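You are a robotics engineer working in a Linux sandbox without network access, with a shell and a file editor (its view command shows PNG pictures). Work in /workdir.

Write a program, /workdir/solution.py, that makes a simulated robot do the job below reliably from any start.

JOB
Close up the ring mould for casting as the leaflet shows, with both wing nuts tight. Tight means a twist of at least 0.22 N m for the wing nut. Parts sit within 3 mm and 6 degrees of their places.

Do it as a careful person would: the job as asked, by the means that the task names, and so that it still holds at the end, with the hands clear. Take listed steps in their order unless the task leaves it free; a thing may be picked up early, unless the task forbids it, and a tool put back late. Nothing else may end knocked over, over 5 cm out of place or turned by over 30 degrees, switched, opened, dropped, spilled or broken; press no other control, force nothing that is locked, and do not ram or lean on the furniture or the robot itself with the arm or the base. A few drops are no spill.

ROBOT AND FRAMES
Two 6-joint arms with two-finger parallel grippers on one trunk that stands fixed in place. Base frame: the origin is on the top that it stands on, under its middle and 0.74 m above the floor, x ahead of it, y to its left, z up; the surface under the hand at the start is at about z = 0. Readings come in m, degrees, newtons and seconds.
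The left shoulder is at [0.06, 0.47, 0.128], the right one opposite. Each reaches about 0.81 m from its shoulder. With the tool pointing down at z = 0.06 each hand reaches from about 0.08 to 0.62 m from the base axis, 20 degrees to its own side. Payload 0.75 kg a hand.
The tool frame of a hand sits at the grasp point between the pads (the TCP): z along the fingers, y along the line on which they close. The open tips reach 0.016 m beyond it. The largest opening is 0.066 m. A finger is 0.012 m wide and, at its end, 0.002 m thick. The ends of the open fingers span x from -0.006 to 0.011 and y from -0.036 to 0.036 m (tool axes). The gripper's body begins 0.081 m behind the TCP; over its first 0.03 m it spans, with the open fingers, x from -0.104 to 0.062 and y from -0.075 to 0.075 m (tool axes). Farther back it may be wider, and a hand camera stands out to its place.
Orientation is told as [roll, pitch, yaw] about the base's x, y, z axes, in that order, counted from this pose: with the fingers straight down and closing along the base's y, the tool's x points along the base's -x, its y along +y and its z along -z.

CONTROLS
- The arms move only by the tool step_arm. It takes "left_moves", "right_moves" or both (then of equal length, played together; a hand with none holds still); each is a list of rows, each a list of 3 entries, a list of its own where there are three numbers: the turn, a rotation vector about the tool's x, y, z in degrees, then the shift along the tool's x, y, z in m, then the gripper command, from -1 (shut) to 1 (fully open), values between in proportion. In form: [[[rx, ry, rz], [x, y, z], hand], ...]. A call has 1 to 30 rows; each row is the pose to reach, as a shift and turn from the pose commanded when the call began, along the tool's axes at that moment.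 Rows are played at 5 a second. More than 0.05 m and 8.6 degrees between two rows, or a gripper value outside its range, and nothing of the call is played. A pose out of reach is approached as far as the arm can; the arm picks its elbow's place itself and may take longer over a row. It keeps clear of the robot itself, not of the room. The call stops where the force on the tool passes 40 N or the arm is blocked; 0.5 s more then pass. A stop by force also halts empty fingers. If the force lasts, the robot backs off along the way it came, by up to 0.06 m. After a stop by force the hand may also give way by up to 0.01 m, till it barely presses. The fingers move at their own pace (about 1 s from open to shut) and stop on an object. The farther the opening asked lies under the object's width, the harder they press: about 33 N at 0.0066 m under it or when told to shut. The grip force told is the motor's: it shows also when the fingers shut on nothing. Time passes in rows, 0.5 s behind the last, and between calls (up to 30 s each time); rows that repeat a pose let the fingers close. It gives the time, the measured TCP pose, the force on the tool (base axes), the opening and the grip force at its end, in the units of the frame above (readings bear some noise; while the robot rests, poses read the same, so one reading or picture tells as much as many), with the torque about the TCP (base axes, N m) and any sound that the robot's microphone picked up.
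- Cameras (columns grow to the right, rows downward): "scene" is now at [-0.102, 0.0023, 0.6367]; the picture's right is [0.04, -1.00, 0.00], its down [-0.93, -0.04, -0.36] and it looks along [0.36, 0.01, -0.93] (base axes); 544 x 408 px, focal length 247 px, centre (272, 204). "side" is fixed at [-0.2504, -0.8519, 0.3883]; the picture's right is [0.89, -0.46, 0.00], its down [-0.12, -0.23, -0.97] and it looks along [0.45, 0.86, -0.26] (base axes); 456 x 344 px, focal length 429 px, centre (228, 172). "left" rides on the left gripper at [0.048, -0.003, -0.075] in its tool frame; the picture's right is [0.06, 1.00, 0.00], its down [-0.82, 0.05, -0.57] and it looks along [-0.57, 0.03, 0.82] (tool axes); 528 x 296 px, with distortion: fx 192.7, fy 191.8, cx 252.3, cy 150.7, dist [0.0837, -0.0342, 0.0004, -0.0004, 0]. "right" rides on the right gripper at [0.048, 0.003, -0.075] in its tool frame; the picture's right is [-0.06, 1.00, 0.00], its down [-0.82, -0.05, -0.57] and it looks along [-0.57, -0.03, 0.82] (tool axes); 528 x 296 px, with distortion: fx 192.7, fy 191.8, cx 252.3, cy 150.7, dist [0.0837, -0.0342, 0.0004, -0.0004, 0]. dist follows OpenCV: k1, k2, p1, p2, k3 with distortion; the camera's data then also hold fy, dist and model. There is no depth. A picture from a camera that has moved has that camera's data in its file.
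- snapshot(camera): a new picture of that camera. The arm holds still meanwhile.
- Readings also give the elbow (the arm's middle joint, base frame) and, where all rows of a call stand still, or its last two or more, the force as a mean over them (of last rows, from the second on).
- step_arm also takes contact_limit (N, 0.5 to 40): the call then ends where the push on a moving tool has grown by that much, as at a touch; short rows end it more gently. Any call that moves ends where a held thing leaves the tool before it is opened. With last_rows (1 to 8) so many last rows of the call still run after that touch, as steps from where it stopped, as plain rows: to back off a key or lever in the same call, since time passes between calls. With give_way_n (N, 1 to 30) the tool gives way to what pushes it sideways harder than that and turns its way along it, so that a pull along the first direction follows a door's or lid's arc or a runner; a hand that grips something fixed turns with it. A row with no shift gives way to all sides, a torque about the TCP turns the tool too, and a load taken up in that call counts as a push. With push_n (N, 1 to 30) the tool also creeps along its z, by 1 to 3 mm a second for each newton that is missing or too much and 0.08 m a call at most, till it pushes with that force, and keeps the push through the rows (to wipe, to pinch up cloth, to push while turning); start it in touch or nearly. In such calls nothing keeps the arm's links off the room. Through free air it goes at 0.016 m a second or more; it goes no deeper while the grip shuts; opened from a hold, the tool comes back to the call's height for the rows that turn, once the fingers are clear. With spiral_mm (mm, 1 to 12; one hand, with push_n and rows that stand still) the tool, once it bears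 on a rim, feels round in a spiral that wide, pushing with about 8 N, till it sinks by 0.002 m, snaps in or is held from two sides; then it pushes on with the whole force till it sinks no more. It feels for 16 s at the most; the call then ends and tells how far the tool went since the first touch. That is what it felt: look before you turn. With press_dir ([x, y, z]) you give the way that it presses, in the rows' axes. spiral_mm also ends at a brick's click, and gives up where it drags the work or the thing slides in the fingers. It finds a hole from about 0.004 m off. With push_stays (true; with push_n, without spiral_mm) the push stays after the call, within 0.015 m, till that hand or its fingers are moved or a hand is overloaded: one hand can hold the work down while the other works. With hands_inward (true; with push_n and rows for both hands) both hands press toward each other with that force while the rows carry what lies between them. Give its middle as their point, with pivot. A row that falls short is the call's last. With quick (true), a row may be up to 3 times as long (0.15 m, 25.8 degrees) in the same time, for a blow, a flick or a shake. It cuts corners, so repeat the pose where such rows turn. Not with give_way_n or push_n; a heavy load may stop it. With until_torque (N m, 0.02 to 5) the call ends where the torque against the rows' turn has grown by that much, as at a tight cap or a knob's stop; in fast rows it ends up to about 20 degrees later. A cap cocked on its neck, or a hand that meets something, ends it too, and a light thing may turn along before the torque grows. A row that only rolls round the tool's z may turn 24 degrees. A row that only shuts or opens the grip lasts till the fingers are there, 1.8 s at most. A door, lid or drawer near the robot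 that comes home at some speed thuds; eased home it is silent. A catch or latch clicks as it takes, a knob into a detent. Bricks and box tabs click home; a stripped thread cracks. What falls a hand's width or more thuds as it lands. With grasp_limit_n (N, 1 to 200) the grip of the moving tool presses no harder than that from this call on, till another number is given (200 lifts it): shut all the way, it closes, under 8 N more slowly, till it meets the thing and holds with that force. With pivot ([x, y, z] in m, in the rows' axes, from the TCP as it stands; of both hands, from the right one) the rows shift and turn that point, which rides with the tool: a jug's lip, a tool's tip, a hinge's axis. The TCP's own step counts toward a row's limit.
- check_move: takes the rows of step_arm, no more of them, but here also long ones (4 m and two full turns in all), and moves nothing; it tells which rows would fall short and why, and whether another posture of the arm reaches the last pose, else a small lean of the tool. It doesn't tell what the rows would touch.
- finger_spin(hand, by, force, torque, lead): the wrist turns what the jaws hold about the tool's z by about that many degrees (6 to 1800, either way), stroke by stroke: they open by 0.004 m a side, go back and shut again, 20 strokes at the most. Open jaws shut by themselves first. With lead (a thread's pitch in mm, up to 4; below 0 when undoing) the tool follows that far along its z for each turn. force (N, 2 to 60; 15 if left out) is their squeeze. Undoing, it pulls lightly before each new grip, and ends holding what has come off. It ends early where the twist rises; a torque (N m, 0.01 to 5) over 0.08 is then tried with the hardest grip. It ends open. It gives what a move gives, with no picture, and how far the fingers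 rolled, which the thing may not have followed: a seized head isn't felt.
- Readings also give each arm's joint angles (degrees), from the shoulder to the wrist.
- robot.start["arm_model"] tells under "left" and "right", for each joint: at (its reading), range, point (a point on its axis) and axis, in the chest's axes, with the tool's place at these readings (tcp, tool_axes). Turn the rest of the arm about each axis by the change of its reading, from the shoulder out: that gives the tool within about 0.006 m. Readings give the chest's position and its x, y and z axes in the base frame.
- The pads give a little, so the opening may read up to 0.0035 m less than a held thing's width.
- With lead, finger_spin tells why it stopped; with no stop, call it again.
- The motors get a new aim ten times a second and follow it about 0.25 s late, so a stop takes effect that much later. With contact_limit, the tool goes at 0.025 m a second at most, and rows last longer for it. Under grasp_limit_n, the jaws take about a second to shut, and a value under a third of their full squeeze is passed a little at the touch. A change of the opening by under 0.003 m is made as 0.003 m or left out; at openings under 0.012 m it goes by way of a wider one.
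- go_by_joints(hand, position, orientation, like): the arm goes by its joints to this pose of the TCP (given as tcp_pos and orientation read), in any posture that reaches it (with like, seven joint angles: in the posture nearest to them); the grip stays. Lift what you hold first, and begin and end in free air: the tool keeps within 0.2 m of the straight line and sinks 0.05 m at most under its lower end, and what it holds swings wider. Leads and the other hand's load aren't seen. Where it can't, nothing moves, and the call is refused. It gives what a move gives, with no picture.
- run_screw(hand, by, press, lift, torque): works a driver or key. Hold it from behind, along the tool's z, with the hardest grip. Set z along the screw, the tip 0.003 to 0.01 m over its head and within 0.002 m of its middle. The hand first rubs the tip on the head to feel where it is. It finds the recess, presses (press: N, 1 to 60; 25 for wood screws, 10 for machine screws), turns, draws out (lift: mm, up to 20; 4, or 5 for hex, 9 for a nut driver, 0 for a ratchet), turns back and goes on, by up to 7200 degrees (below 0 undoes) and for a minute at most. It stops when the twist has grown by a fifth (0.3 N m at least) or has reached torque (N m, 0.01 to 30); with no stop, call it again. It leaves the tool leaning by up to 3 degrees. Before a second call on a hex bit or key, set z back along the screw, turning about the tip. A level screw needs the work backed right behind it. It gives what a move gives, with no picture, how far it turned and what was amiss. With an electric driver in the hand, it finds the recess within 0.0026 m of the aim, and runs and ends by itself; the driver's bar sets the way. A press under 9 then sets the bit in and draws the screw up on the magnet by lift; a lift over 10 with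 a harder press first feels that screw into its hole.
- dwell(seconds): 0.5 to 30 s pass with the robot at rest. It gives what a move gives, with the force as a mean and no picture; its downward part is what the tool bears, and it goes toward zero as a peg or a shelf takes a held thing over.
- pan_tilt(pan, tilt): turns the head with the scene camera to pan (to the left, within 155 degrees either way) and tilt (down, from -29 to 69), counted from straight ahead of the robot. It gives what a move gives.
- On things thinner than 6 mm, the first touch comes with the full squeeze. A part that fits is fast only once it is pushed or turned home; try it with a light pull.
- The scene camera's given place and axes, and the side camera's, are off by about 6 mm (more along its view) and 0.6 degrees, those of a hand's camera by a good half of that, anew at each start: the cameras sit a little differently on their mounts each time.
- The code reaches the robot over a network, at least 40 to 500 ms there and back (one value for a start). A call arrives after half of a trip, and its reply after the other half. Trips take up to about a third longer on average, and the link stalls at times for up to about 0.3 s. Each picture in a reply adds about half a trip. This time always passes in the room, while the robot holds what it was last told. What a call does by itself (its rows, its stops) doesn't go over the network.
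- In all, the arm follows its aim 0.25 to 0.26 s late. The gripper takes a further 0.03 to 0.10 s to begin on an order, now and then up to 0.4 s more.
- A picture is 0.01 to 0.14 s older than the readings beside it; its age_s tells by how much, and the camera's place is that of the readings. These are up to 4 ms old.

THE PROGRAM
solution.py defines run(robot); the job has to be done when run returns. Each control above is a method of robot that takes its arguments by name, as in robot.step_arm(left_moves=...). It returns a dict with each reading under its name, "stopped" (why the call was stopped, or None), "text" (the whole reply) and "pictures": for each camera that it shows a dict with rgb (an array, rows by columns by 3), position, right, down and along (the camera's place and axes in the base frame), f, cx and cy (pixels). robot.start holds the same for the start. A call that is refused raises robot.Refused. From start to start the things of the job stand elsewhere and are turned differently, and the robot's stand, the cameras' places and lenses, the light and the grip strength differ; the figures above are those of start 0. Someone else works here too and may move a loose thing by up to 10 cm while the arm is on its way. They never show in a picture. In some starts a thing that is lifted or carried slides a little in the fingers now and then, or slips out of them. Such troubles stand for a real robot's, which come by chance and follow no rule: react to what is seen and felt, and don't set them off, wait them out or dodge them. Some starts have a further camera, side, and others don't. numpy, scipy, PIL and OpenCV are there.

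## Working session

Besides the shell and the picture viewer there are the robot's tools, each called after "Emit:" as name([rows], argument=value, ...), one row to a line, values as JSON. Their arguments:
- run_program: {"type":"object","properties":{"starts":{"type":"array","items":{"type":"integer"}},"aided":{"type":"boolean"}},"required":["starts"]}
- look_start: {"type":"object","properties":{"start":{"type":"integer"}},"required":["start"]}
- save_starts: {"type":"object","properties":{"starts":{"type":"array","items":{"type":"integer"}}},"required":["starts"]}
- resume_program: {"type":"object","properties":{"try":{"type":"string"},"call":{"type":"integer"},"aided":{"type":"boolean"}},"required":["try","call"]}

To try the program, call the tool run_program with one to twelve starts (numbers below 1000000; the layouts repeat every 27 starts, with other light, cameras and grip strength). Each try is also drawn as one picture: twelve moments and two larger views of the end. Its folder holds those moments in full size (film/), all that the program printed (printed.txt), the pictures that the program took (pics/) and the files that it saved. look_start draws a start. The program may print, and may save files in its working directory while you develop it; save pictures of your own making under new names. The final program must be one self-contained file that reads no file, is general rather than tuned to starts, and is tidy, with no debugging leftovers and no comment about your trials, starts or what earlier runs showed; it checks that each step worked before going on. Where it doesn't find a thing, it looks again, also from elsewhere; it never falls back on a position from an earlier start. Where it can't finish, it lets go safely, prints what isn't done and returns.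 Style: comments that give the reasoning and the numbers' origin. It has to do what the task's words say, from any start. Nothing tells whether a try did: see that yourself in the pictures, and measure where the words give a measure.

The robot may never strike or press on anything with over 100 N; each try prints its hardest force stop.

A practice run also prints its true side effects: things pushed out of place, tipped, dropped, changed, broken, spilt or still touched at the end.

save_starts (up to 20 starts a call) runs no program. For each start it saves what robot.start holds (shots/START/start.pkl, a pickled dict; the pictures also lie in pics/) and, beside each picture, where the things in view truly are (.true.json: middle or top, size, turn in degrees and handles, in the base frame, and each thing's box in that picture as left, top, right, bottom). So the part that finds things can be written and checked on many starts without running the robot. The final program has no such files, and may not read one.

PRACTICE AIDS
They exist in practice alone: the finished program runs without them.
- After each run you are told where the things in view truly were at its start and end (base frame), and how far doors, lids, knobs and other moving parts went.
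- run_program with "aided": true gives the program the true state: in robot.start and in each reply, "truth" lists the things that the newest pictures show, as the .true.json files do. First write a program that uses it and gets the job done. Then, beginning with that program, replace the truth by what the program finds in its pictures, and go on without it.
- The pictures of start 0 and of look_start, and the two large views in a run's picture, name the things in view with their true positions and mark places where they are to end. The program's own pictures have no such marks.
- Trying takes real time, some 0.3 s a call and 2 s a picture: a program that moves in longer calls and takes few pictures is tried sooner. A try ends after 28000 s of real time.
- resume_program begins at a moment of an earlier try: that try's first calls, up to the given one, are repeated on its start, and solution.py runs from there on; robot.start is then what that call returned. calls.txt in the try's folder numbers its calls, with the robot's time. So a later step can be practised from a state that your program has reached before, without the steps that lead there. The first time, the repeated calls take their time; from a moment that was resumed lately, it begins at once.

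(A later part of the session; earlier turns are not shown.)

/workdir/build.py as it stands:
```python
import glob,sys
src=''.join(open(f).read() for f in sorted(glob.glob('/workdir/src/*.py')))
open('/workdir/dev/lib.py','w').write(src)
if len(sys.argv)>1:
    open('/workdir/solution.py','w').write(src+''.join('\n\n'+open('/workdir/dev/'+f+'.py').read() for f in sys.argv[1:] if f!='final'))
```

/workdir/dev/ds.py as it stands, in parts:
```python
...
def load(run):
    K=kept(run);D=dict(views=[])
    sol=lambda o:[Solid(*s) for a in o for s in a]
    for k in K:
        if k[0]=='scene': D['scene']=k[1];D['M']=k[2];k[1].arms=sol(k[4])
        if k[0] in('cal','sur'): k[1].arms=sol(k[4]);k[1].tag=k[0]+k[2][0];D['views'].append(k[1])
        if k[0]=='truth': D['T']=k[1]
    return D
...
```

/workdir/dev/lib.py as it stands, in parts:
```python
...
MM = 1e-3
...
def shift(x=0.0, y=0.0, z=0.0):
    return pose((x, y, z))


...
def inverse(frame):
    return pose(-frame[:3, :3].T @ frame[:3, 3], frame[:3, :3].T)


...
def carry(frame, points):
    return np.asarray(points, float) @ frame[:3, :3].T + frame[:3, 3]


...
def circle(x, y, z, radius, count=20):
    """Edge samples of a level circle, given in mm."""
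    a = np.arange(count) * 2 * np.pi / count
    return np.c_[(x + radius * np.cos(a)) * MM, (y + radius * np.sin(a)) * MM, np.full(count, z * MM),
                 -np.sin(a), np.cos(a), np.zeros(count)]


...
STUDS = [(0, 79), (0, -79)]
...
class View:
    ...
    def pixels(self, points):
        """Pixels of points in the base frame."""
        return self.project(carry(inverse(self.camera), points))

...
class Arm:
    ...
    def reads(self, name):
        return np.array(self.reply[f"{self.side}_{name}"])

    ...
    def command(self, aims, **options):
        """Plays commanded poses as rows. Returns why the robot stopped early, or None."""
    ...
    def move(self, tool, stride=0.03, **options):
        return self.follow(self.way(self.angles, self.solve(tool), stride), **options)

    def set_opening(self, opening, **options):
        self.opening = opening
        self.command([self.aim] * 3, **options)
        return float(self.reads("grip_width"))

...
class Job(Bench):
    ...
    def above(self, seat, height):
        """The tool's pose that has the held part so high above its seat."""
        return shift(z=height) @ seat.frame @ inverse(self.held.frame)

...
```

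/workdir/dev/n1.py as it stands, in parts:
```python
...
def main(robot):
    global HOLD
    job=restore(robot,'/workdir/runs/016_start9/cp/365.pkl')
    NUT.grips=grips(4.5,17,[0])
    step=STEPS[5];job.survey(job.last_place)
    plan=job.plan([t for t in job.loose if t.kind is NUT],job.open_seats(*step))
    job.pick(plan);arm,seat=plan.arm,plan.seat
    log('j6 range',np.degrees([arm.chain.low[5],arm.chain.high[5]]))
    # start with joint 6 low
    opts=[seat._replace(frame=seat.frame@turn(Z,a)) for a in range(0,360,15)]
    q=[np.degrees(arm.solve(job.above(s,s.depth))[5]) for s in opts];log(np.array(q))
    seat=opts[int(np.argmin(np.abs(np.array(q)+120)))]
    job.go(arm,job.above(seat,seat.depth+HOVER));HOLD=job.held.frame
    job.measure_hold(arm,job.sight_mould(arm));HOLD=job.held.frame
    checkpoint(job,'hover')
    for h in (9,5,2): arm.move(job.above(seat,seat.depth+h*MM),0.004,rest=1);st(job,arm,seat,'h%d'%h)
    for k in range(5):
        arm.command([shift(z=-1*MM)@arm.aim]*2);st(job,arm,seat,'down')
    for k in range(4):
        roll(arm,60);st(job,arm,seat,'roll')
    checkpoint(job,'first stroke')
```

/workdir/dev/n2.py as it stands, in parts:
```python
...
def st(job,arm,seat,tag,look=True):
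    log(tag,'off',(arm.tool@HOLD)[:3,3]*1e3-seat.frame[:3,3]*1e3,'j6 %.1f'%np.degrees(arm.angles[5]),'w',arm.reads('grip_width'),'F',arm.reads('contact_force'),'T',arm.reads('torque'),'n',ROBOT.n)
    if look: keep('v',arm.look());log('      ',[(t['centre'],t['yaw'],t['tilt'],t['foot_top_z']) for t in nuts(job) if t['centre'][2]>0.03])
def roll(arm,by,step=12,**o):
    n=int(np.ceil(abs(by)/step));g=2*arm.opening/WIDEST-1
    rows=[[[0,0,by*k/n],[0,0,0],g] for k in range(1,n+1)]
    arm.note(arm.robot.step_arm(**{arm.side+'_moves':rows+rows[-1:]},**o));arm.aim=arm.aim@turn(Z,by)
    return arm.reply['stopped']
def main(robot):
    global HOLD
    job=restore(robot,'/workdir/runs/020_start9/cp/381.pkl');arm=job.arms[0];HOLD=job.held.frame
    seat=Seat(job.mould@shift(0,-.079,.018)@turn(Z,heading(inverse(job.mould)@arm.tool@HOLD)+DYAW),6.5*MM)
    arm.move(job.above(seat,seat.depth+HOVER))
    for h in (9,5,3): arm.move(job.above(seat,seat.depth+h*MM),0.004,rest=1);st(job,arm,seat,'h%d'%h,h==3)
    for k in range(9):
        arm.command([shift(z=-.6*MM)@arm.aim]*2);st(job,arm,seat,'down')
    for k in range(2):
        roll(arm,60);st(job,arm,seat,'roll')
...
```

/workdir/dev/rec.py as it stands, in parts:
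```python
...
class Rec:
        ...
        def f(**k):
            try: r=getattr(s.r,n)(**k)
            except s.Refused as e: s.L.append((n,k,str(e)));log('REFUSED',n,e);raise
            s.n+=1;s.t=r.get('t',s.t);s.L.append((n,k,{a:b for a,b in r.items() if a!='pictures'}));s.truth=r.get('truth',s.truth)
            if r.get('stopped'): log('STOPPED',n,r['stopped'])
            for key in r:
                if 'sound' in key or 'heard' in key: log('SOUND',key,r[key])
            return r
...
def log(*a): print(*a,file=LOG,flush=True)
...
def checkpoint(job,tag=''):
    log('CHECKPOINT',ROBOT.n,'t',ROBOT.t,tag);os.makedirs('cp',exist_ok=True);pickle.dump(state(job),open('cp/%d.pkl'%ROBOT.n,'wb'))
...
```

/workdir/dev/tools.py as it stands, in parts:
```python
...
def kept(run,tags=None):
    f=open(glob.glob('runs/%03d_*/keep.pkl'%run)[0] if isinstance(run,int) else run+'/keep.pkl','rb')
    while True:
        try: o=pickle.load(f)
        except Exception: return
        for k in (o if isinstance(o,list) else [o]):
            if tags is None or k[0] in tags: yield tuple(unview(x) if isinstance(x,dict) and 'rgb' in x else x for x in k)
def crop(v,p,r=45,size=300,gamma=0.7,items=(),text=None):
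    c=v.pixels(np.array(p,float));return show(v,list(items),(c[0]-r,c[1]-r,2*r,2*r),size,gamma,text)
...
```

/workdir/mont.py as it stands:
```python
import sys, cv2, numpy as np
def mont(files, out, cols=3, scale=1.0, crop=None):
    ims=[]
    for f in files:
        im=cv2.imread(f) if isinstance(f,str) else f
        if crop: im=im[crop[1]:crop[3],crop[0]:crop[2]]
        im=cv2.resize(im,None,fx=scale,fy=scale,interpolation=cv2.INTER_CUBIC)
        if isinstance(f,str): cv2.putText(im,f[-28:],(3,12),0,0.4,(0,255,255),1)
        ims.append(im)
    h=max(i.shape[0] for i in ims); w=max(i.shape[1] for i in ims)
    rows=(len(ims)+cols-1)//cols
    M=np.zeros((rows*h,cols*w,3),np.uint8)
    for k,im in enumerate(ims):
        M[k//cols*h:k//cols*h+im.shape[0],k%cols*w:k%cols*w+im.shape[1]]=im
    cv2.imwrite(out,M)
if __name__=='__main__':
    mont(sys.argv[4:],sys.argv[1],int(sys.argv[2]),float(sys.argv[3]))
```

```bash
cd /workdir && cat runs/021_start9/log.txt | cut -c1-300; tail -n 3 runs/020_start9/calls.txt
```

```text
h9 off [ 0.12 -0.36 15.69] j6 -74.9 w 0.0165 F [-0.9  0.9  2.3] T [-0.15  0.08 -0.03] n 383
h5 off [ 0.19  0.04 12.58] j6 -74.9 w 0.0165 F [-0.5  0.8  1.9] T [-0.18 -0.01  0.01] n 384
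h3 off [-0.23 -0.85  8.78] j6 -74.8 w 0.0165 F [0.7 0.  2.6] T [-0.16 -0.01  0.03] n 385
       [([0.196, -0.031, 0.061], -30.0, 0, [0.05, 0.071])]
down off [0.49 0.41 8.69] j6 -74.9 w 0.0153 F [-0.1  0.   1.9] T [ 0.01 -0.05  0.  ] n 387
       [([0.191, -0.027, 0.061], -55.0, 0, [0.05, 0.071])]
down off [ 0.38 -0.31  7.38] j6 -74.8 w 0.0153 F [-0.9 -1.1  1. ] T [ 0.01 -0.01 -0.01] n 389
       [([0.191, -0.027, 0.059], -55.0, 0, [0.049, 0.07])]
down off [ 0.27 -0.44  6.98] j6 -74.9 w 0.0153 F [0.6 0.6 4.8] T [-0.15  0.02  0.  ] n 391
       [([0.191, -0.027, 0.059], -55.0, 0, [0.048, 0.07])]
down off [ 0.38 -0.41  6.98] j6 -74.9 w 0.0153 F [-1.  -0.4  6.9] T [-0.18 -0.02  0.01] n 393
       [([0.191, -0.027, 0.059], -55.0, 0, [0.048, 0.07])]
down off [ 0.36 -0.2   6.98] j6 -74.9 w 0.0153 F [0.2 0.5 6.9] T [-0.15 -0.05  0.03] n 395
       [([0.191, -0.027, 0.059], -55.0, 0, [0.048, 0.07])]
down off [ 0.47 -0.07  6.88] j6 -74.9 w 0.0153 F [-0.7  0.6 10.1] T [-0.22  0.   -0.02] n 397
       [([0.191, -0.027, 0.059], -55.0, 0, [0.048, 0.07])]
down off [0.47 0.13 6.99] j6 -74.9 w 0.0153 F [0.4 0.7 9.7] T [-0.15  0.03  0.03] n 399
       [([0.191, -0.027, 0.059], -55.0, 0, [0.048, 0.07])]
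down off [0.49 0.26 6.99] j6 -74.9 w 0.0153 F [0.8 1.6 9. ] T [-0.12 -0.02  0.  ] n 401
       [([0.191, -0.027, 0.059], -55.0, 0, [0.048, 0.07])]
down off [0.59 0.56 6.9 ] j6 -74.9 w 0.0153 F [ 0.7  0.1 10.3] T [-0.16 -0.03  0.03] n 403
       [([0.191, -0.027, 0.059], -55.0, 0, [0.048, 0.07])]
roll off [-2.67 -0.46  6.88] j6 -15.7 w 0.0153 F [-0.1 -0.7  8. ] T [-0.03 -0.01  0.07] n 405
       [([0.193, -0.025, 0.059], -114.0, 0, [0.048, 0.07])]
roll off [-5.35  1.8   6.89] j6 44.2 w 0.0153 F [-0.2 -2.1  6.2] T [ 0.09 -0.07  0.08] n 407
       [([0.196, -0.026, 0.059], -174.0, 1, [0.048, 0.07])]
END t 900.6 calls 408 real 47 cpu 2 MB 154
403 894.3 s snapshot
404 896.5 s step_arm
405 896.8 s snapshot
```

```bash
cd /workdir && sed -i 's/^DYAW=.*/DYAW=-105/' dev/n2.py && python3 build.py rec hooks n2
```

```text
(no output)
```

Emit:
resume_program(try="020_start9", call=381, aided=true)

```text
start 9: the program ran to its end; ended at 903 s after 27 calls; force stops 0; side effects: md nut1 is still touched; picture: runs/022_start9/film.png
truly, at the start (base frame, m): dowel pin middle [0.049, 0.141, 0.016], turned -43.0 degrees; dowel pin middle [0.195, 0.259, 0.016], turned 125.0 degrees; slot core middle [0.344, 0.188, 0.015], turned -122.0 degrees; slot core middle [0.169, 0.213, 0.015], turned -154.0 degrees; slot core middle [0.41, 0.278, 0.015], turned -152.0 degrees; slot core middle [0.353, 0.103, 0.015], turned 110.0 degrees; upper mould half middle [0.23, -0.233, 0.017], turned -126.0 degrees; pouring bush middle [0.263, 0.188, 0.02], turned 22.0 degrees; thick washer middle [0.049, 0.095, 0.003], turned -72.0 degrees; thick washer middle [0.341, -0.011, 0.003], turned 49.0 degrees; wing nut middle [0.112, -0.007, 0.011], turned -133.0 degrees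; wing nut middle [-0.002, -0.138, 0.011], turned 137.0 degrees; mould leaflet middle [0.493, 0.011, 0.133], turned -87.0 degrees; dowel holder middle [0.256, 0.32, 0.008], turned -90.0 degrees; aluminium ingot middle [0.501, 0.395, 0.016], turned 3.0 degrees; aluminium ingot middle [0.496, 0.47, 0.016], turned -2.0 degrees
truly, at the end (base frame, m): dowel pin middle [0.233, 0.129, 0.028], turned 77.0 degrees; dowel pin middle [0.159, -0.029, 0.028], turned -82.0 degrees; slot core middle [0.224, 0.085, 0.027], turned -90.0 degrees; slot core middle [0.168, 0.085, 0.027], turned 90.0 degrees; slot core middle [0.168, 0.015, 0.027], turned 90.0 degrees; slot core middle [0.224, 0.015, 0.027], turned 90.0 degrees; upper mould half middle [0.196, 0.049, 0.041], turned -90.0 degrees; pouring bush middle [0.196, 0.049, 0.064], turned 172.0 degrees; thick washer middle [0.196, 0.129, 0.039], turned -43.0 degrees; thick washer middle [0.196, -0.03, 0.039], turned -71.0 degrees; wing nut middle [0.067, 0.056, 0.011], turned -135.0 degrees; wing nut middle [0.196, -0.029, 0.058], turned 142.0 degrees; dowel holder middle [0.256, 0.32, 0.008], turned -90.0 degrees; mould leaflet middle [0.493, 0.011, 0.133], turned -87.0 degrees; aluminium ingot middle [0.496, 0.47, 0.016], turned -2.0 degrees; aluminium ingot middle [0.501, 0.395, 0.016], turned 3.0 degrees
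```

```bash
cd /workdir && cat runs/022_start9/log.txt | cut -c1-300
```

```text
h9 off [-0.27 -0.06 16.28] j6 -15.3 w 0.0165 F [ 0.2 -0.2  1.7] T [-0.18 -0.01  0.04] n 383
h5 off [-0.09 -0.42 11.87] j6 -15.3 w 0.0165 F [0.  0.2 2.3] T [-0.14 -0.01  0.03] n 384
h3 off [-0.51 -0.72  7.76] j6 -15.9 w 0.0165 F [ 0.4 -0.1  1.3] T [-0.14 -0.06  0.  ] n 385
       [([0.196, -0.029, 0.06], -97.0, 1, [0.049, 0.071])]
down off [-0.41 -0.82  7.46] j6 -15.9 w 0.0165 F [0.6 1.2 1.2] T [-0.15  0.02 -0.02] n 387
       [([0.196, -0.029, 0.059], -97.0, 1, [0.049, 0.07])]
down off [-0.21 -0.61  6.66] j6 -15.9 w 0.0165 F [1.  1.8 4. ] T [-0.15 -0.03 -0.01] n 389
       [([0.196, -0.029, 0.058], -98.0, 0, [0.048, 0.069])]
down off [-0.21 -0.58  6.66] j6 -15.9 w 0.0165 F [-0.2  0.7  5. ] T [-0.13 -0.08  0.03] n 391
       [([0.196, -0.029, 0.058], -98.0, 0, [0.048, 0.069])]
down off [-0.21 -0.58  6.66] j6 -15.9 w 0.0165 F [-0.1  0.5  7.1] T [-0.2  -0.06  0.03] n 393
       [([0.196, -0.029, 0.058], -98.0, 0, [0.048, 0.069])]
down off [-0.21 -0.58  6.66] j6 -15.9 w 0.0165 F [0.4 0.3 7.5] T [-0.17 -0.02  0.03] n 395
       [([0.196, -0.029, 0.058], -98.0, 0, [0.048, 0.069])]
down off [-0.11 -0.58  6.66] j6 -16.0 w 0.0165 F [-0.3 -1.4  8.1] T [-0.2  -0.04  0.02] n 397
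       [([0.196, -0.029, 0.058], -98.0, 0, [0.048, 0.069])]
down off [-0.1  -0.58  6.66] j6 -16.0 w 0.0165 F [-0.5 -1.  10.7] T [-0.21  0.    0.  ] n 399
       [([0.196, -0.029, 0.058], -98.0, 0, [0.048, 0.069])]
down off [-0.1  -0.58  6.66] j6 -16.0 w 0.0165 F [ 0.2 -0.4 10.1] T [-0.21 -0.05  0.07] n 401
       [([0.196, -0.029, 0.058], -98.0, 0, [0.048, 0.069])]
down off [-0.1  -0.55  6.56] j6 -16.1 w 0.0165 F [-1.2 -2.1 11.5] T [-0.26  0.03  0.01] n 403
       [([0.196, -0.029, 0.058], -98.0, 0, [0.048, 0.069])]
roll off [-1.92  0.32  6.45] j6 43.7 w 0.0165 F [ 0.3 -5.   7.6] T [ 0.03 -0.11  0.07] n 405
       [([0.196, -0.029, 0.058], -158.0, 0, [0.048, 0.069])]
roll off [-2.    2.33  6.11] j6 103.8 w 0.0165 F [-0.5 -5.8  9.4] T [-0.14 -0.01  0.07] n 407
       [([0.196, -0.029, 0.058], 142.0, 0, [0.047, 0.069])]
END t 902.6 calls 408 real 48 cpu 2 MB 154
```

```bash
cd /workdir && python3 - <<'E'
s=open('dev/n2.py').read()
s=s.replace("shift(0,-.079,.018)","shift(0.0004,-.0776,.018)").replace("for k in range(9):","for k in range(4):").replace("for k in range(2):","for k in range(1):").replace("(9,5,3)","(9,6,4)").replace("h==3","h==4").replace("z=-.6*MM","z=-1*MM")
s=s[:s.index("DYAW=")]+"""K=int(open('/workdir/v/k').read());open('/workdir/v/k','w').write(str(K+1))
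DYAW=[-130,-90,0][K];log('DYAW',DYAW)
"""
open('dev/n2.py','w').write(s)
E
echo 0 > v/k; python3 build.py rec hooks n2
```

```text
(no output)
```

Emit:
resume_program(try="020_start9", call=381, aided=true)

```text
start 9: the program ran to its end; ended at 894 s after 16 calls; force stops 0; side effects: md nut1 is still touched; picture: runs/023_start9/film.png
truly, at the start (base frame, m): dowel pin middle [0.049, 0.141, 0.016], turned -43.0 degrees; dowel pin middle [0.195, 0.259, 0.016], turned 125.0 degrees; slot core middle [0.344, 0.188, 0.015], turned -122.0 degrees; slot core middle [0.169, 0.213, 0.015], turned -154.0 degrees; slot core middle [0.41, 0.278, 0.015], turned -152.0 degrees; slot core middle [0.353, 0.103, 0.015], turned 110.0 degrees; upper mould half middle [0.23, -0.233, 0.017], turned -126.0 degrees; pouring bush middle [0.263, 0.188, 0.02], turned 22.0 degrees; thick washer middle [0.049, 0.095, 0.003], turned -72.0 degrees; thick washer middle [0.341, -0.011, 0.003], turned 49.0 degrees; wing nut middle [0.112, -0.007, 0.011], turned -133.0 degrees; wing nut middle [-0.002, -0.138, 0.011], turned 137.0 degrees; mould leaflet middle [0.493, 0.011, 0.133], turned -87.0 degrees; dowel holder middle [0.256, 0.32, 0.008], turned -90.0 degrees; aluminium ingot middle [0.501, 0.395, 0.016], turned 3.0 degrees; aluminium ingot middle [0.496, 0.47, 0.016], turned -2.0 degrees
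truly, at the end (base frame, m): dowel pin middle [0.233, 0.129, 0.028], turned 77.0 degrees; dowel pin middle [0.159, -0.029, 0.028], turned -82.0 degrees; slot core middle [0.224, 0.085, 0.027], turned -90.0 degrees; slot core middle [0.168, 0.085, 0.027], turned 90.0 degrees; slot core middle [0.168, 0.015, 0.027], turned 90.0 degrees; slot core middle [0.224, 0.015, 0.027], turned 90.0 degrees; upper mould half middle [0.196, 0.049, 0.041], turned -90.0 degrees; pouring bush middle [0.196, 0.049, 0.064], turned 172.0 degrees; thick washer middle [0.196, 0.129, 0.039], turned -43.0 degrees; thick washer middle [0.196, -0.03, 0.039], turned -71.0 degrees; wing nut middle [0.067, 0.056, 0.011], turned -135.0 degrees; wing nut middle [0.196, -0.029, 0.058], turned -178.0 degrees; mould leaflet middle [0.493, 0.011, 0.133], turned -87.0 degrees; dowel holder middle [0.256, 0.32, 0.008], turned -90.0 degrees; aluminium ingot middle [0.496, 0.47, 0.016], turned -2.0 degrees; aluminium ingot middle [0.501, 0.395, 0.016], turned 3.0 degrees
```

```bash
cd /workdir && cat runs/023_start9/log.txt runs/023_start9/printed.txt | cut -c1-300; cat v/k
```

```text
DYAW -130
h9 off [-0.95 -0.46 16.28] j6 9.4 w 0.0165 F [0.2 0.2 2.3] T [-0.17 -0.03  0.01] n 384
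h6 off [-0.37 -0.43 13.07] j6 9.4 w 0.0165 F [-0.9 -0.8  1.6] T [-0.15  0.02  0.04] n 385
h4 off [ 0.22 -0.01 10.37] j6 9.4 w 0.0165 F [-0.3  0.2  1. ] T [-0.16  0.02  0.02] n 386
       [([0.197, -0.029, 0.062], -115.0, 0, [0.052, 0.073])]
down off [0.21 0.31 9.37] j6 9.5 w 0.0165 F [0.6 0.4 2. ] T [-0.16  0.03  0.01] n 388
       [([0.197, -0.028, 0.061], -115.0, 0, [0.051, 0.072])]
down off [0.21 0.11 8.87] j6 9.5 w 0.0165 F [-0.1 -0.1  1. ] T [-0.15  0.01  0.05] n 390
       [([0.197, -0.028, 0.061], -115.0, 0, [0.05, 0.071])]
down off [-0.23  0.31  7.47] j6 9.4 w 0.0165 F [-0.6 -0.4  2. ] T [-0.09 -0.02 -0.01] n 392
       [([0.196, -0.029, 0.059], -119.0, 0, [0.049, 0.07])]
down off [-0.64 -0.01  6.67] j6 9.3 w 0.0165 F [-1.5 -0.3  5.1] T [-0.06 -0.06 -0.01] n 394
       [([0.196, -0.029, 0.058], -119.0, 0, [0.048, 0.069])]
roll off [-0.36  0.07  6.51] j6 68.8 w 0.0165 F [-2.  -5.2 10. ] T [-0.05  0.08  0.08] n 396
       [([0.196, -0.029, 0.058], -178.0, 0, [0.048, 0.069])]
END t 893.2 calls 397 real 27 cpu 2 MB 153
1
```

Emit:
resume_program(try="020_start9", call=381, aided=true)

```text
start 9: the program ran to its end; ended at 892 s after 15 calls; force stops 0; side effects: md nut1 is still touched; picture: runs/024_start9/film.png
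truly, at the start (base frame, m): dowel pin middle [0.049, 0.141, 0.016], turned -43.0 degrees; dowel pin middle [0.195, 0.259, 0.016], turned 125.0 degrees; slot core middle [0.344, 0.188, 0.015], turned -122.0 degrees; slot core middle [0.169, 0.213, 0.015], turned -154.0 degrees; slot core middle [0.41, 0.278, 0.015], turned -152.0 degrees; slot core middle [0.353, 0.103, 0.015], turned 110.0 degrees; upper mould half middle [0.23, -0.233, 0.017], turned -126.0 degrees; pouring bush middle [0.263, 0.188, 0.02], turned 22.0 degrees; thick washer middle [0.049, 0.095, 0.003], turned -72.0 degrees; thick washer middle [0.341, -0.011, 0.003], turned 49.0 degrees; wing nut middle [0.112, -0.007, 0.011], turned -133.0 degrees; wing nut middle [-0.002, -0.138, 0.011], turned 137.0 degrees; mould leaflet middle [0.493, 0.011, 0.133], turned -87.0 degrees; dowel holder middle [0.256, 0.32, 0.008], turned -90.0 degrees; aluminium ingot middle [0.501, 0.395, 0.016], turned 3.0 degrees; aluminium ingot middle [0.496, 0.47, 0.016], turned -2.0 degrees
truly, at the end (base frame, m): dowel pin middle [0.233, 0.129, 0.028], turned 77.0 degrees; dowel pin middle [0.159, -0.029, 0.028], turned -82.0 degrees; slot core middle [0.224, 0.085, 0.027], turned -90.0 degrees; slot core middle [0.168, 0.085, 0.027], turned 90.0 degrees; slot core middle [0.168, 0.015, 0.027], turned 90.0 degrees; slot core middle [0.224, 0.015, 0.027], turned 90.0 degrees; upper mould half middle [0.196, 0.049, 0.041], turned -90.0 degrees; pouring bush middle [0.196, 0.049, 0.064], turned 172.0 degrees; thick washer middle [0.196, 0.129, 0.039], turned -43.0 degrees; thick washer middle [0.196, -0.03, 0.039], turned -71.0 degrees; wing nut middle [0.067, 0.056, 0.011], turned -135.0 degrees; wing nut middle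 [0.196, -0.029, 0.058], turned -135.0 degrees; mould leaflet middle [0.493, 0.011, 0.133], turned -87.0 degrees; dowel holder middle [0.256, 0.32, 0.008], turned -90.0 degrees; aluminium ingot middle [0.496, 0.47, 0.016], turned -2.0 degrees; aluminium ingot middle [0.501, 0.395, 0.016], turned 3.0 degrees
```

Emit:
resume_program(try="020_start9", call=381, aided=true)

```text
start 9: the program ran to its end; ended at 889 s after 15 calls; force stops 0; side effects: md nut1 is still touched; picture: runs/025_start9/film.png
truly, at the start (base frame, m): dowel pin middle [0.049, 0.141, 0.016], turned -43.0 degrees; dowel pin middle [0.195, 0.259, 0.016], turned 125.0 degrees; slot core middle [0.344, 0.188, 0.015], turned -122.0 degrees; slot core middle [0.169, 0.213, 0.015], turned -154.0 degrees; slot core middle [0.41, 0.278, 0.015], turned -152.0 degrees; slot core middle [0.353, 0.103, 0.015], turned 110.0 degrees; upper mould half middle [0.23, -0.233, 0.017], turned -126.0 degrees; pouring bush middle [0.263, 0.188, 0.02], turned 22.0 degrees; thick washer middle [0.049, 0.095, 0.003], turned -72.0 degrees; thick washer middle [0.341, -0.011, 0.003], turned 49.0 degrees; wing nut middle [0.112, -0.007, 0.011], turned -133.0 degrees; wing nut middle [-0.002, -0.138, 0.011], turned 137.0 degrees; mould leaflet middle [0.493, 0.011, 0.133], turned -87.0 degrees; dowel holder middle [0.256, 0.32, 0.008], turned -90.0 degrees; aluminium ingot middle [0.501, 0.395, 0.016], turned 3.0 degrees; aluminium ingot middle [0.496, 0.47, 0.016], turned -2.0 degrees
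truly, at the end (base frame, m): dowel pin middle [0.233, 0.129, 0.028], turned 77.0 degrees; slot core middle [0.224, 0.085, 0.027], turned -90.0 degrees; slot core middle [0.168, 0.085, 0.027], turned 90.0 degrees; slot core middle [0.168, 0.015, 0.027], turned 90.0 degrees; slot core middle [0.224, 0.015, 0.027], turned 90.0 degrees; upper mould half middle [0.196, 0.049, 0.041], turned -90.0 degrees; pouring bush middle [0.196, 0.049, 0.064], turned 172.0 degrees; thick washer middle [0.196, 0.129, 0.039], turned -43.0 degrees; thick washer middle [0.196, -0.03, 0.039], turned -71.0 degrees; wing nut middle [0.067, 0.056, 0.011], turned -135.0 degrees; wing nut middle [0.196, -0.029, 0.058], turned -41.0 degrees; dowel holder middle [0.256, 0.32, 0.008], turned -90.0 degrees; mould leaflet middle [0.493, 0.011, 0.133], turned -87.0 degrees; aluminium ingot middle [0.496, 0.47, 0.016], turned -2.0 degrees; aluminium ingot middle [0.501, 0.395, 0.016], turned 3.0 degrees
```

```bash
cd /workdir && cat runs/024_start9/log.txt runs/025_start9/log.txt | cut -c1-300; cat v/k
```

```text
DYAW -90
h9 off [ 0.06  0.01 16.99] j6 -30.1 w 0.0165 F [ 0.3 -0.3  1.7] T [-0.18 -0.01  0.05] n 383
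h6 off [-0.13  0.15 12.69] j6 -30.5 w 0.0165 F [0.3 0.2 2.3] T [-0.17 -0.03  0.  ] n 384
h4 off [-0.14 -0.12  9.89] j6 -30.5 w 0.0165 F [0.1 0.4 2.2] T [-0.15 -0.01  0.01] n 385
       [([0.196, -0.029, 0.062], -75.0, 0, [0.051, 0.073])]
down off [-0.27 -0.35  9.48] j6 -30.5 w 0.0165 F [-0.2  0.6  1. ] T [-0.14  0.02  0.01] n 387
       [([0.196, -0.029, 0.061], -75.0, 0, [0.051, 0.072])]
down off [-0.27 -0.24  8.28] j6 -30.5 w 0.0165 F [ 0.2 -0.1  1.8] T [-0.15  0.02  0.  ] n 389
       [([0.196, -0.029, 0.06], -75.0, 0, [0.049, 0.071])]
down off [-0.38 -0.33  7.38] j6 -30.5 w 0.0165 F [0.  0.1 2.9] T [-0.17  0.01  0.  ] n 391
       [([0.196, -0.029, 0.058], -75.0, 0, [0.048, 0.069])]
down off [-0.38 -0.45  6.58] j6 -30.5 w 0.0165 F [-0.2 -1.   8. ] T [-0.19 -0.04  0.02] n 393
       [([0.196, -0.029, 0.058], -75.0, 0, [0.048, 0.069])]
roll off [-0.76 -0.46  6.46] j6 29.4 w 0.0165 F [ 0.2 -0.3  6.8] T [-0.02  0.06  0.02] n 395
       [([0.196, -0.029, 0.058], -135.0, 0, [0.048, 0.069])]
END t 891.1 calls 396 real 25 cpu 2 MB 154
DYAW 0
h9 off [ 0.06  0.48 16.59] j6 -120.0 w 0.0165 F [-0.6  0.7  1.2] T [-0.11  0.06 -0.03] n 383
h6 off [-0.19 -0.22 13.07] j6 -120.0 w 0.0165 F [ 0.  -1.   1.5] T [-0.15  0.    0.02] n 384
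h4 off [-0.2  -0.49 10.46] j6 -120.0 w 0.0165 F [0.4 0.5 1.4] T [-0.15  0.01  0.01] n 385
       [([0.196, -0.03, 0.062], 15.0, 0, [0.052, 0.073])]
down off [-0.14 -0.38  8.55] j6 -120.1 w 0.0165 F [-0.6 -0.5  0.6] T [-0.08  0.03 -0.01] n 387
       [([0.196, -0.029, 0.06], 18.0, 0, [0.05, 0.071])]
down off [-0.25 -0.35  7.86] j6 -120.1 w 0.0165 F [0.7 2.1 1.9] T [-0.15  0.05  0.  ] n 389
       [([0.196, -0.029, 0.06], 18.0, 0, [0.049, 0.07])]
down off [-0.56 -0.01  6.66] j6 -120.1 w 0.0165 F [-0.7  0.9  6.2] T [-0.12  0.01 -0.01] n 391
       [([0.196, -0.029, 0.058], 18.0, 0, [0.048, 0.069])]
down off [-0.56 -0.    6.56] j6 -120.1 w 0.0165 F [-0.5  0.1  6.9] T [-0.14  0.02 -0.03] n 393
       [([0.196, -0.029, 0.058], 18.0, 0, [0.048, 0.069])]
roll off [-0.49 -0.22  6.5 ] j6 -61.0 w 0.0165 F [ 1.2  4.1 -1. ] T [ 0.19 -0.09  0.08] n 395
       [([0.196, -0.029, 0.058], -41.0, 0, [0.048, 0.069])]
END t 888.2 calls 396 real 19 cpu 2 MB 154
3
```

```bash
cd /workdir && python3 - <<'E'
s=open('dev/n2.py').read()
s=s[:s.index("    for k in range(1):")]+"""    roll(arm,180,23);st(job,arm,seat,'roll')
    arm.command([shift(z=5*MM)@arm.aim]*3);st(job,arm,seat,'pull')
    arm.command([shift(z=3*MM)@arm.aim]*3);st(job,arm,seat,'pull')
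    arm.command([shift(z=-5*MM)@arm.aim]*3);st(job,arm,seat,'back',0)
    for k in range(14):
        arm.set_opening(.052);roll(arm,-180,23);st(job,arm,seat,'open',0)
        if k==0:
            tool=job.above(seat,5.7*MM)@shift(1.5*MM)
            for h in (6,3,0): arm.move(shift(z=h*MM)@tool,.004,rest=1)
        else: arm.command([shift(z=-.625*MM)@arm.aim])
        arm.set_opening(0);st(job,arm,seat,'shut',0)
        checkpoint(job)
        r=roll(arm,180,12,until_torque=0.12);st(job,arm,seat,'roll %d'%k)
        if r: break
    log(arm.reply['text']);checkpoint(job)
    for k in range(25):
        roll(arm,3);st(job,arm,seat,'tight',k%3==0)
        if abs(arm.reads('torque')[2])>0.9: break
    arm.set_opening(.052);arm.command([shift(z=.04)@arm.aim]*2);st(job,arm,seat,'end')
DYAW=0
"""
open('dev/n3.py','w').write(s)
E
python3 build.py rec hooks n3
```

```text
(no output)
```

Emit:
resume_program(try="020_start9", call=381, aided=true)

```text
start 9: the program ran to its end; ended at 1069 s after 118 calls; force stops 0; side effects: none; picture: runs/026_start9/film.png
truly, at the start (base frame, m): dowel pin middle [0.049, 0.141, 0.016], turned -43.0 degrees; dowel pin middle [0.195, 0.259, 0.016], turned 125.0 degrees; slot core middle [0.344, 0.188, 0.015], turned -122.0 degrees; slot core middle [0.169, 0.213, 0.015], turned -154.0 degrees; slot core middle [0.41, 0.278, 0.015], turned -152.0 degrees; slot core middle [0.353, 0.103, 0.015], turned 110.0 degrees; upper mould half middle [0.23, -0.233, 0.017], turned -126.0 degrees; pouring bush middle [0.263, 0.188, 0.02], turned 22.0 degrees; thick washer middle [0.049, 0.095, 0.003], turned -72.0 degrees; thick washer middle [0.341, -0.011, 0.003], turned 49.0 degrees; wing nut middle [0.112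, -0.007, 0.011], turned -133.0 degrees; wing nut middle [-0.002, -0.138, 0.011], turned 137.0 degrees; mould leaflet middle [0.493, 0.011, 0.133], turned -87.0 degrees; dowel holder middle [0.256, 0.32, 0.008], turned -90.0 degrees; aluminium ingot middle [0.501, 0.395, 0.016], turned 3.0 degrees; aluminium ingot middle [0.496, 0.47, 0.016], turned -2.0 degrees
truly, at the end (base frame, m): dowel pin middle [0.233, 0.129, 0.028], turned 77.0 degrees; dowel pin middle [0.159, -0.029, 0.028], turned -82.0 degrees; slot core middle [0.224, 0.085, 0.027], turned -90.0 degrees; slot core middle [0.168, 0.085, 0.027], turned 90.0 degrees; slot core middle [0.168, 0.015, 0.027], turned 90.0 degrees; slot core middle [0.224, 0.015, 0.027], turned 90.0 degrees; upper mould half middle [0.196, 0.049, 0.041], turned -90.0 degrees; pouring bush middle [0.196, 0.049, 0.064], turned 172.0 degrees; thick washer middle [0.196, 0.129, 0.039], turned -43.0 degrees; thick washer middle [0.196, -0.03, 0.038], turned -71.0 degrees; wing nut middle [0.067, 0.056, 0.011], turned -135.0 degrees; wing nut middle [0.196, -0.029, 0.051], turned 143.0 degrees; dowel holder middle [0.256, 0.32, 0.008], turned -90.0 degrees; mould leaflet middle [0.493, 0.011, 0.133], turned -87.0 degrees; aluminium ingot middle [0.496, 0.47, 0.016], turned -2.0 degrees; aluminium ingot middle [0.501, 0.395, 0.016], turned 3.0 degrees
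```

```bash
cd /workdir && cat runs/026_start9/log.txt | grep -v CHECKP | cut -c1-200
```

```text
h9 off [ 0.25  0.4  16.8 ] j6 -120.0 w 0.0165 F [-0.5  0.7  1.2] T [-0.11  0.06 -0.02] n 383
h6 off [ 0.01 -0.42 12.87] j6 -120.0 w 0.0165 F [-0.1 -0.3  2.2] T [-0.14  0.    0.03] n 384
h4 off [-0.11 -0.9   9.96] j6 -120.0 w 0.0165 F [0.1 0.  1.5] T [-0.17 -0.05  0.  ] n 385
       [([0.196, -0.03, 0.062], 15.0, 0, [0.051, 0.073])]
down off [-0.01 -0.36  9.17] j6 -120.0 w 0.0165 F [-0.2  0.8  2. ] T [-0.15  0.    0.01] n 387
       [([0.196, -0.03, 0.061], 15.0, 0, [0.05, 0.072])]
down off [-0.02 -0.25  8.27] j6 -120.0 w 0.0165 F [0.7 0.4 2. ] T [-0.14  0.04  0.  ] n 389
       [([0.196, -0.029, 0.06], 15.0, 0, [0.049, 0.071])]
down off [-0.03  0.07  6.57] j6 -120.0 w 0.0165 F [-0.6  0.3  5.7] T [-0.12 -0.01  0.  ] n 391
       [([0.196, -0.029, 0.058], 15.0, 0, [0.048, 0.069])]
down off [-0.03  0.07  6.57] j6 -120.0 w 0.0165 F [0.8 1.4 8.3] T [-0.19 -0.03  0.  ] n 393
       [([0.196, -0.029, 0.058], 15.0, 0, [0.048, 0.069])]
roll off [-1.64 -0.31  5.86] j6 59.4 w 0.0165 F [1.7 2.8 1.7] T [ 0.21 -0.06  0.01] n 395
       [([0.196, -0.029, 0.058], -161.0, 0, [0.047, 0.068])]
pull off [-1.74 -0.44  5.95] j6 59.8 w 0.0165 F [ 1.9  5.8 -7.9] T [ 0.16 -0.18 -0.04] n 397
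       [([0.196, -0.029, 0.058], -161.0, 0, [0.047, 0.068])]
pull off [-2.06 -0.47  6.35] j6 60.0 w 0.0165 F [  3.2   7.9 -10.8] T [ 0.21 -0.15 -0.06] n 399
       [([0.196, -0.029, 0.058], -160.0, 0, [0.047, 0.068])]
back off [-2.06 -0.47  6.35] j6 60.0 w 0.0165 F [ 3.1  6.5 -0.3] T [-0.01 -0.03 -0.07] n 401
open off [-0.66 -3.1   2.84] j6 -119.6 w 0.0525 F [-1.9 -2.4 -1.1] T [ 0.13  0.05 -0.05] n 403
shut off [1.21 0.53 5.19] j6 -120.1 w 0.0165 F [0.5 2.8 0.7] T [-0.02  0.02  0.03] n 407
roll 0 off [-4.37 -0.99  4.85] j6 59.2 w 0.0153 F [2.2 4.  0.3] T [-0.11 -0.04  0.01] n 408
       [([0.196, -0.029, 0.057], 36.0, 0, [0.047, 0.068])]
open off [ 2.49 -0.6   4.74] j6 -120.1 w 0.0525 F [-0.2 -2.5 -0.8] T [ 0.14 -0.09  0.01] n 411
shut off [2.74 0.65 4.4 ] j6 -120.1 w 0.0153 F [ 0.3  0.  -0.3] T [ 0.06 -0.09 -0.01] n 413
roll 1 off [-3.65 -0.84  3.76] j6 59.4 w 0.0153 F [ 0.9  3.2 -0.5] T [-0.03 -0.02  0.04] n 414
       [([0.196, -0.029, 0.057], -142.0, 0, [0.046, 0.067])]
open off [ 2.58 -0.66  3.84] j6 -120.2 w 0.0525 F [-0.2 -2.7 -1.1] T [ 0.12 -0.05  0.01] n 417
shut off [2.41 0.65 3.79] j6 -120.3 w 0.0153 F [1.1 1.3 0.4] T [-0.09 -0.09  0.  ] n 419
roll 2 off [-3.67 -0.66  3.26] j6 59.0 w 0.0153 F [ 0.7  2.4 -0.2] T [ 0.05 -0.22  0.05] n 420
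       [([0.196, -0.029, 0.056], 38.0, 0, [0.045, 0.067])]
open off [ 2.91 -0.47  3.46] j6 -119.8 w 0.0525 F [ 0.   0.7 -0.1] T [-0.1  -0.05 -0.01] n 423
shut off [2.51 0.85 3.59] j6 -120.2 w 0.0153 F [1.4 3.1 0.3] T [-0.22  0.08  0.01] n 425
roll 3 off [-4.05 -0.87  3.05] j6 59.2 w 0.0153 F [0.2 2.4 0.2] T [-0.01 -0.13  0.09] n 426
       [([0.196, -0.029, 0.055], -141.0, 0, [0.045, 0.066])]
open off [ 2.9  -0.15  3.16] j6 -119.7 w 0.0525 F [ 0.  -0.3  0.9] T [-0.05  0.01 -0.02] n 429
shut off [2.61 0.64 3.29] j6 -120.3 w 0.0153 F [-0.5  0.2  0.4] T [0.03 0.01 0.03] n 431
roll 4 off [-3.66 -0.74  2.76] j6 59.2 w 0.0153 F [ 0.9  2.9 -0.1] T [-0.02 -0.16  0.05] n 432
       [([0.196, -0.029, 0.055], 38.0, 0, [0.044, 0.065])]
open off [ 3.   -1.05  2.65] j6 -120.1 w 0.0525 F [-0.8 -1.2  0. ] T [ 0.09 -0.03  0.01] n 435
shut off [2.8  0.77 2.4 ] j6 -120.1 w 0.0153 F [ 0.6 -0.3 -0.2] T [ 0.11 -0.1   0.02] n 437
roll 5 off [-3.89 -0.94  1.85] j6 59.1 w 0.0153 F [ 1.8  2.6 -0.4] T [-0.1  -0.15  0.06] n 438
       [([0.196, -0.029, 0.054], -141.0, 0, [0.044, 0.065])]
open off [ 3.2  -0.95  1.95] j6 -120.1 w 0.0525 F [0.7 1.9 0.8] T [-0.13  0.02 -0.02] n 441
shut off [2.42 0.79 1.81] j6 -120.2 w 0.0153 F [1.1 2.  0.8] T [-0.09 -0.13  0.  ] n 443
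roll 6 off [-3.56 -0.64  1.25] j6 59.0 w 0.0153 F [ 1.8  6.5 -0.3] T [-0.16 -0.07  0.05] n 444
       [([0.196, -0.029, 0.054], 39.0, 0, [0.043, 0.064])]
open off [ 2.97 -0.95  1.24] j6 -120.0 w 0.0525 F [0.  0.5 0.1] T [-0.04 -0.02 -0.01] n 447
shut off [2.4  0.78 1.69] j6 -120.4 w 0.0156 F [1.  2.7 0.3] T [-0.08 -0.1   0.04] n 449
roll 7 off [-3.56 -0.83  1.15] j6 59.1 w 0.0153 F [2.8 6.5 0.8] T [-0.12 -0.12  0.07] n 450
       [([0.196, -0.029, 0.053], -142.0, 0, [0.042, 0.063])]
open off [ 2.98 -0.19  0.96] j6 -119.9 w 0.0525 F [-0.6 -1.  -0.8] T [ 0.14 -0.05 -0.01] n 453
shut off [3.02 0.99 1.4 ] j6 -120.3 w 0.0153 F [ 0.5  1.7 -0.4] T [ 0.02 -0.14  0.01] n 455
roll 8 off [-3.77 -1.02  0.65] j6 59.1 w 0.0153 F [2.3 7.  0.1] T [-0.14  0.06  0.05] n 456
       [([0.196, -0.029, 0.052], 39.0, 0, [0.042, 0.063])]
open off [ 1.74 -1.08 -0.36] j6 -120.1 w 0.0525 F [ 0.1  1.  -0.2] T [-0.04 -0.01 -0.03] n 459
shut off [ 1.57  0.44 -0.3 ] j6 -120.2 w 0.0156 F [1.4 3.3 0.6] T [-0.09  0.01  0.04] n 461
roll 9 off [-2.65 -0.47 -0.65] j6 59.1 w 0.0156 F [1.3 2.5 0.2] T [ 0.2  -0.18  0.09] n 462
       [([0.196, -0.029, 0.052], -142.0, 0, [0.041, 0.062])]
open off [ 2.93 -1.13 -1.18] j6 -120.2 w 0.0516 F [ 0.3 -0.3  0.1] T [ 0.02 -0.05  0.  ] n 465
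shut off [ 2.58  0.83 -1.01] j6 -120.3 w 0.0153 F [ 1.1  3.2 -0.6] T [0.1  0.05 0.02] n 467
STOPPED step_arm stopped in row 5 (right hand): the torque grew by the amount asked; the commanded pose is now the measured one
roll 10 off [ 2.6  -1.59 -1.11] j6 -78.7 w 0.0156 F [-0.3 -1.1  1.5] T [ 0.14  0.03 -0.22] n 468
       [([0.196, -0.029, 0.052], 174.0, 0, [0.041, 0.062])]
t: 1036.3
left_tcp_pos: [0.2558, 0.4745, 0.2561]
left_orientation: [3.5, 0.0, -2.0]
left_contact_force: [0.1, -0.6, 1.1]
left_torque: [0.03, 0.0, 0.0]
left_grip_width: 0.0324
left_gripper_force: 0.1
left_joint angles: [2.2, -30.6, 0.0, 113.1, -3.5, 97.6, -0.3]
left_elbow: [-0.041, 0.4739, 0.4172]
right_tcp_pos: [0.1986, -0.0338, 0.0546]
right_orientation: [1.0, 0.4, 151.3]
right_contact_force: [-0.3, -1.1, 1.5]
right_torque: [0.14, 0.03, -0.22]
right_grip_width: 0.0156
right_gripper_force: 23.4
right_joint angles: [72.5, 26.0, 0.0, 86.9, -0.3, 68.1, -78.7]
right_elbow: [0.1159, -0.293, 0.371]
right joints allow a turn about the tool's z of: [250.0, -90.0]
chest position: [0.0001, 0.0001, 0.1281]
chest axes: [[1.0, 0.0, 0.0], [0.0, 1.0, 0.0], [0.0, 0.0, 1.0]]
head pan, tilt: [0.0, 68.8]
stopped in row 5 (right hand): the torque grew by the amount asked; the commanded pose is now the measured one
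tight off [ 2.59 -1.6  -1.11] j6 -78.6 w 0.0153 F [ 0.2 -1.7 -0.3] T [ 0.06 -0.06  0.11] n 470
       [([0.196, -0.029, 0.052], 174.0, 0, [0.041, 0.062])]
tight off [ 2.44 -1.67 -1.  ] j6 -75.7 w 0.0153 F [-0.3 -2.9 -0.5] T [ 0.2  -0.08  0.19] n 472
tight off [ 2.61 -1.92 -1.01] j6 -73.0 w 0.0156 F [1.9 2.2 4.2] T [-0.16  0.11  0.23] n 473
tight off [ 2.82 -2.17 -0.92] j6 -70.4 w 0.0156 F [0.7 1.7 3.5] T [-0.21  0.    0.27] n 474
       [([0.196, -0.029, 0.052], 173.0, 0, [0.041, 0.062])]
tight off [ 2.86 -2.52 -0.9 ] j6 -67.5 w 0.0159 F [0.9 0.6 0.4] T [0.01 0.05 0.34] n 476
tight off [ 2.72 -2.63 -0.92] j6 -64.9 w 0.0159 F [1.5 2.3 3.7] T [-0.26  0.    0.35] n 477
tight off [ 2.61 -2.77 -0.92] j6 -62.3 w 0.0159 F [-0.4 -3.4 -0.7] T [ 0.08 -0.09  0.43] n 478
       [([0.196, -0.029, 0.052], 168.0, 0, [0.041, 0.062])]
tight off [ 2.4  -2.76 -0.91] j6 -59.6 w 0.0159 F [1.1 1.1 1.6] T [-0.22 -0.12  0.48] n 480
tight off [ 2.26 -2.87 -0.92] j6 -57.1 w 0.0159 F [0.7 1.1 2.7] T [-0.26 -0.01  0.48] n 481
tight off [ 2.16 -3.1  -0.91] j6 -54.1 w 0.0162 F [1.3 0.9 1.7] T [-0.33 -0.01  0.53] n 482
       [([0.196, -0.029, 0.052], 161.0, 0, [0.041, 0.062])]
tight off [ 2.03 -3.19 -0.91] j6 -51.4 w 0.0162 F [1.6 0.8 3.2] T [-0.3   0.    0.62] n 484
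tight off [ 1.88 -3.28 -0.92] j6 -48.9 w 0.0162 F [1.8 1.4 2. ] T [-0.4  -0.02  0.68] n 485
tight off [ 1.76 -3.37 -0.91] j6 -46.2 w 0.0162 F [2.6 0.1 2.1] T [-0.25 -0.15  0.7 ] n 486
       [([0.196, -0.029, 0.052], 153.0, 0, [0.041, 0.062])]
tight off [ 1.6  -3.45 -0.92] j6 -43.6 w 0.0162 F [1.6 0.9 0.2] T [-0.35  0.04  0.77] n 488
tight off [ 1.22 -3.04 -0.92] j6 -38.9 w 0.0171 F [2.5 2.6 0.5] T [-0.31  0.09  0.47] n 489
tight off [ 1.05 -2.67 -0.82] j6 -36.0 w 0.0177 F [ 0.6 -0.3  0.4] T [-0.03  0.23  0.51] n 490
       [([0.196, -0.029, 0.052], 149.0, 0, [0.041, 0.062])]
tight off [ 1.   -2.29 -0.72] j6 -33.8 w 0.018 F [1.2 1.4 0.3] T [-0.22  0.15  0.64] n 492
tight off [ 0.83 -2.11 -0.91] j6 -32.2 w 0.0183 F [2.6 2.5 0.1] T [-0.19  0.09  0.88] n 493
tight off [ 0.76 -2.15 -0.92] j6 -29.5 w 0.0183 F [ 3.3  2.4 -0.4] T [-0.2   0.1   0.87] n 494
       [([0.196, -0.029, 0.052], 145.0, 0, [0.041, 0.062])]
tight off [ 0.61 -2.18 -0.92] j6 -26.9 w 0.0183 F [2.7 3.1 0.8] T [-0.18  0.22  0.99] n 496
end off [-1.57 -4.84 29.17] j6 -20.6 w 0.0522 F [ 0.3  0.8 -3.2] T [ 0.11 -0.08  0.05] n 498
       [([0.196, -0.029, 0.051], 143.0, 0, [0.041, 0.062])]
END t 1068.1 calls 499 real 247 cpu 2 MB 156
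```

```bash
cd /workdir && grep -il "crack\|click\|thud" runs/026_start9/*.txt; python3 - <<'E'
import pickle
S,L=pickle.load(open('/workdir/runs/026_start9/log.pkl','rb'))
ks=set()
for n,k,r in L:
    if isinstance(r,dict):
        ks|=set(r)
        for l in r['text'].split('\n'):
            if ':' not in l or 'sound' in l or 'hear' in l: print(l)
print(ks)
E
cat > dev/t41.py <<'E'
from tools import *
ims=[]
for run in ['runs/016_start9','runs/016_start10','runs/020_start9']:
  for k in kept(run,('mould',)):
    _,v,cam,fit,fitted,held,lens,T,M=k
    if any(f[0]=='upper half' for f in fitted):
        P=min([carry(fit,np.array([x,y,24.5])*MM) for x,y in STUDS],key=lambda p:norm(p-cam[:3,3]))
        v.camera=cam
        y=np.sign(carry(inverse(fit),P)[1])*79
        e=circle(0,y,24.5,4)
        ims.append(crop(v,P,30,260,1,[(v.pixels(carry(fit,e[:,:3])),(0,0,255))],text=str(held and held[0])))
mont(ims,'v/a.png',6)
E
python3 dev/t41.py
```

```text
taken
taken
taken
taken
taken
taken
taken
taken
taken
taken
taken
taken
taken
taken
taken
taken
taken
taken
taken
taken
taken
taken
taken
taken
taken
taken
taken
{'left_torque', 'right_tcp_pos', 'right_torque', 'stopped', 'right_grip_width', 't', 'text', 'right_contact_force', 'right_gripper_force', 'left_gripper_force', 'left_contact_force', 'left_grip_width', 'head pan, tilt', 'truth', 'left_elbow', 'chest axes', "right joints allow a turn about the tool's z of", 'left_mean force', 'stopped in row 5 (right hand)', 'chest position', 'right_orientation', 'right_elbow', 'left_orientation', 'right_joint angles', 'right_mean force', 'left_tcp_pos', 'taken', 'left_joint angles'}
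```

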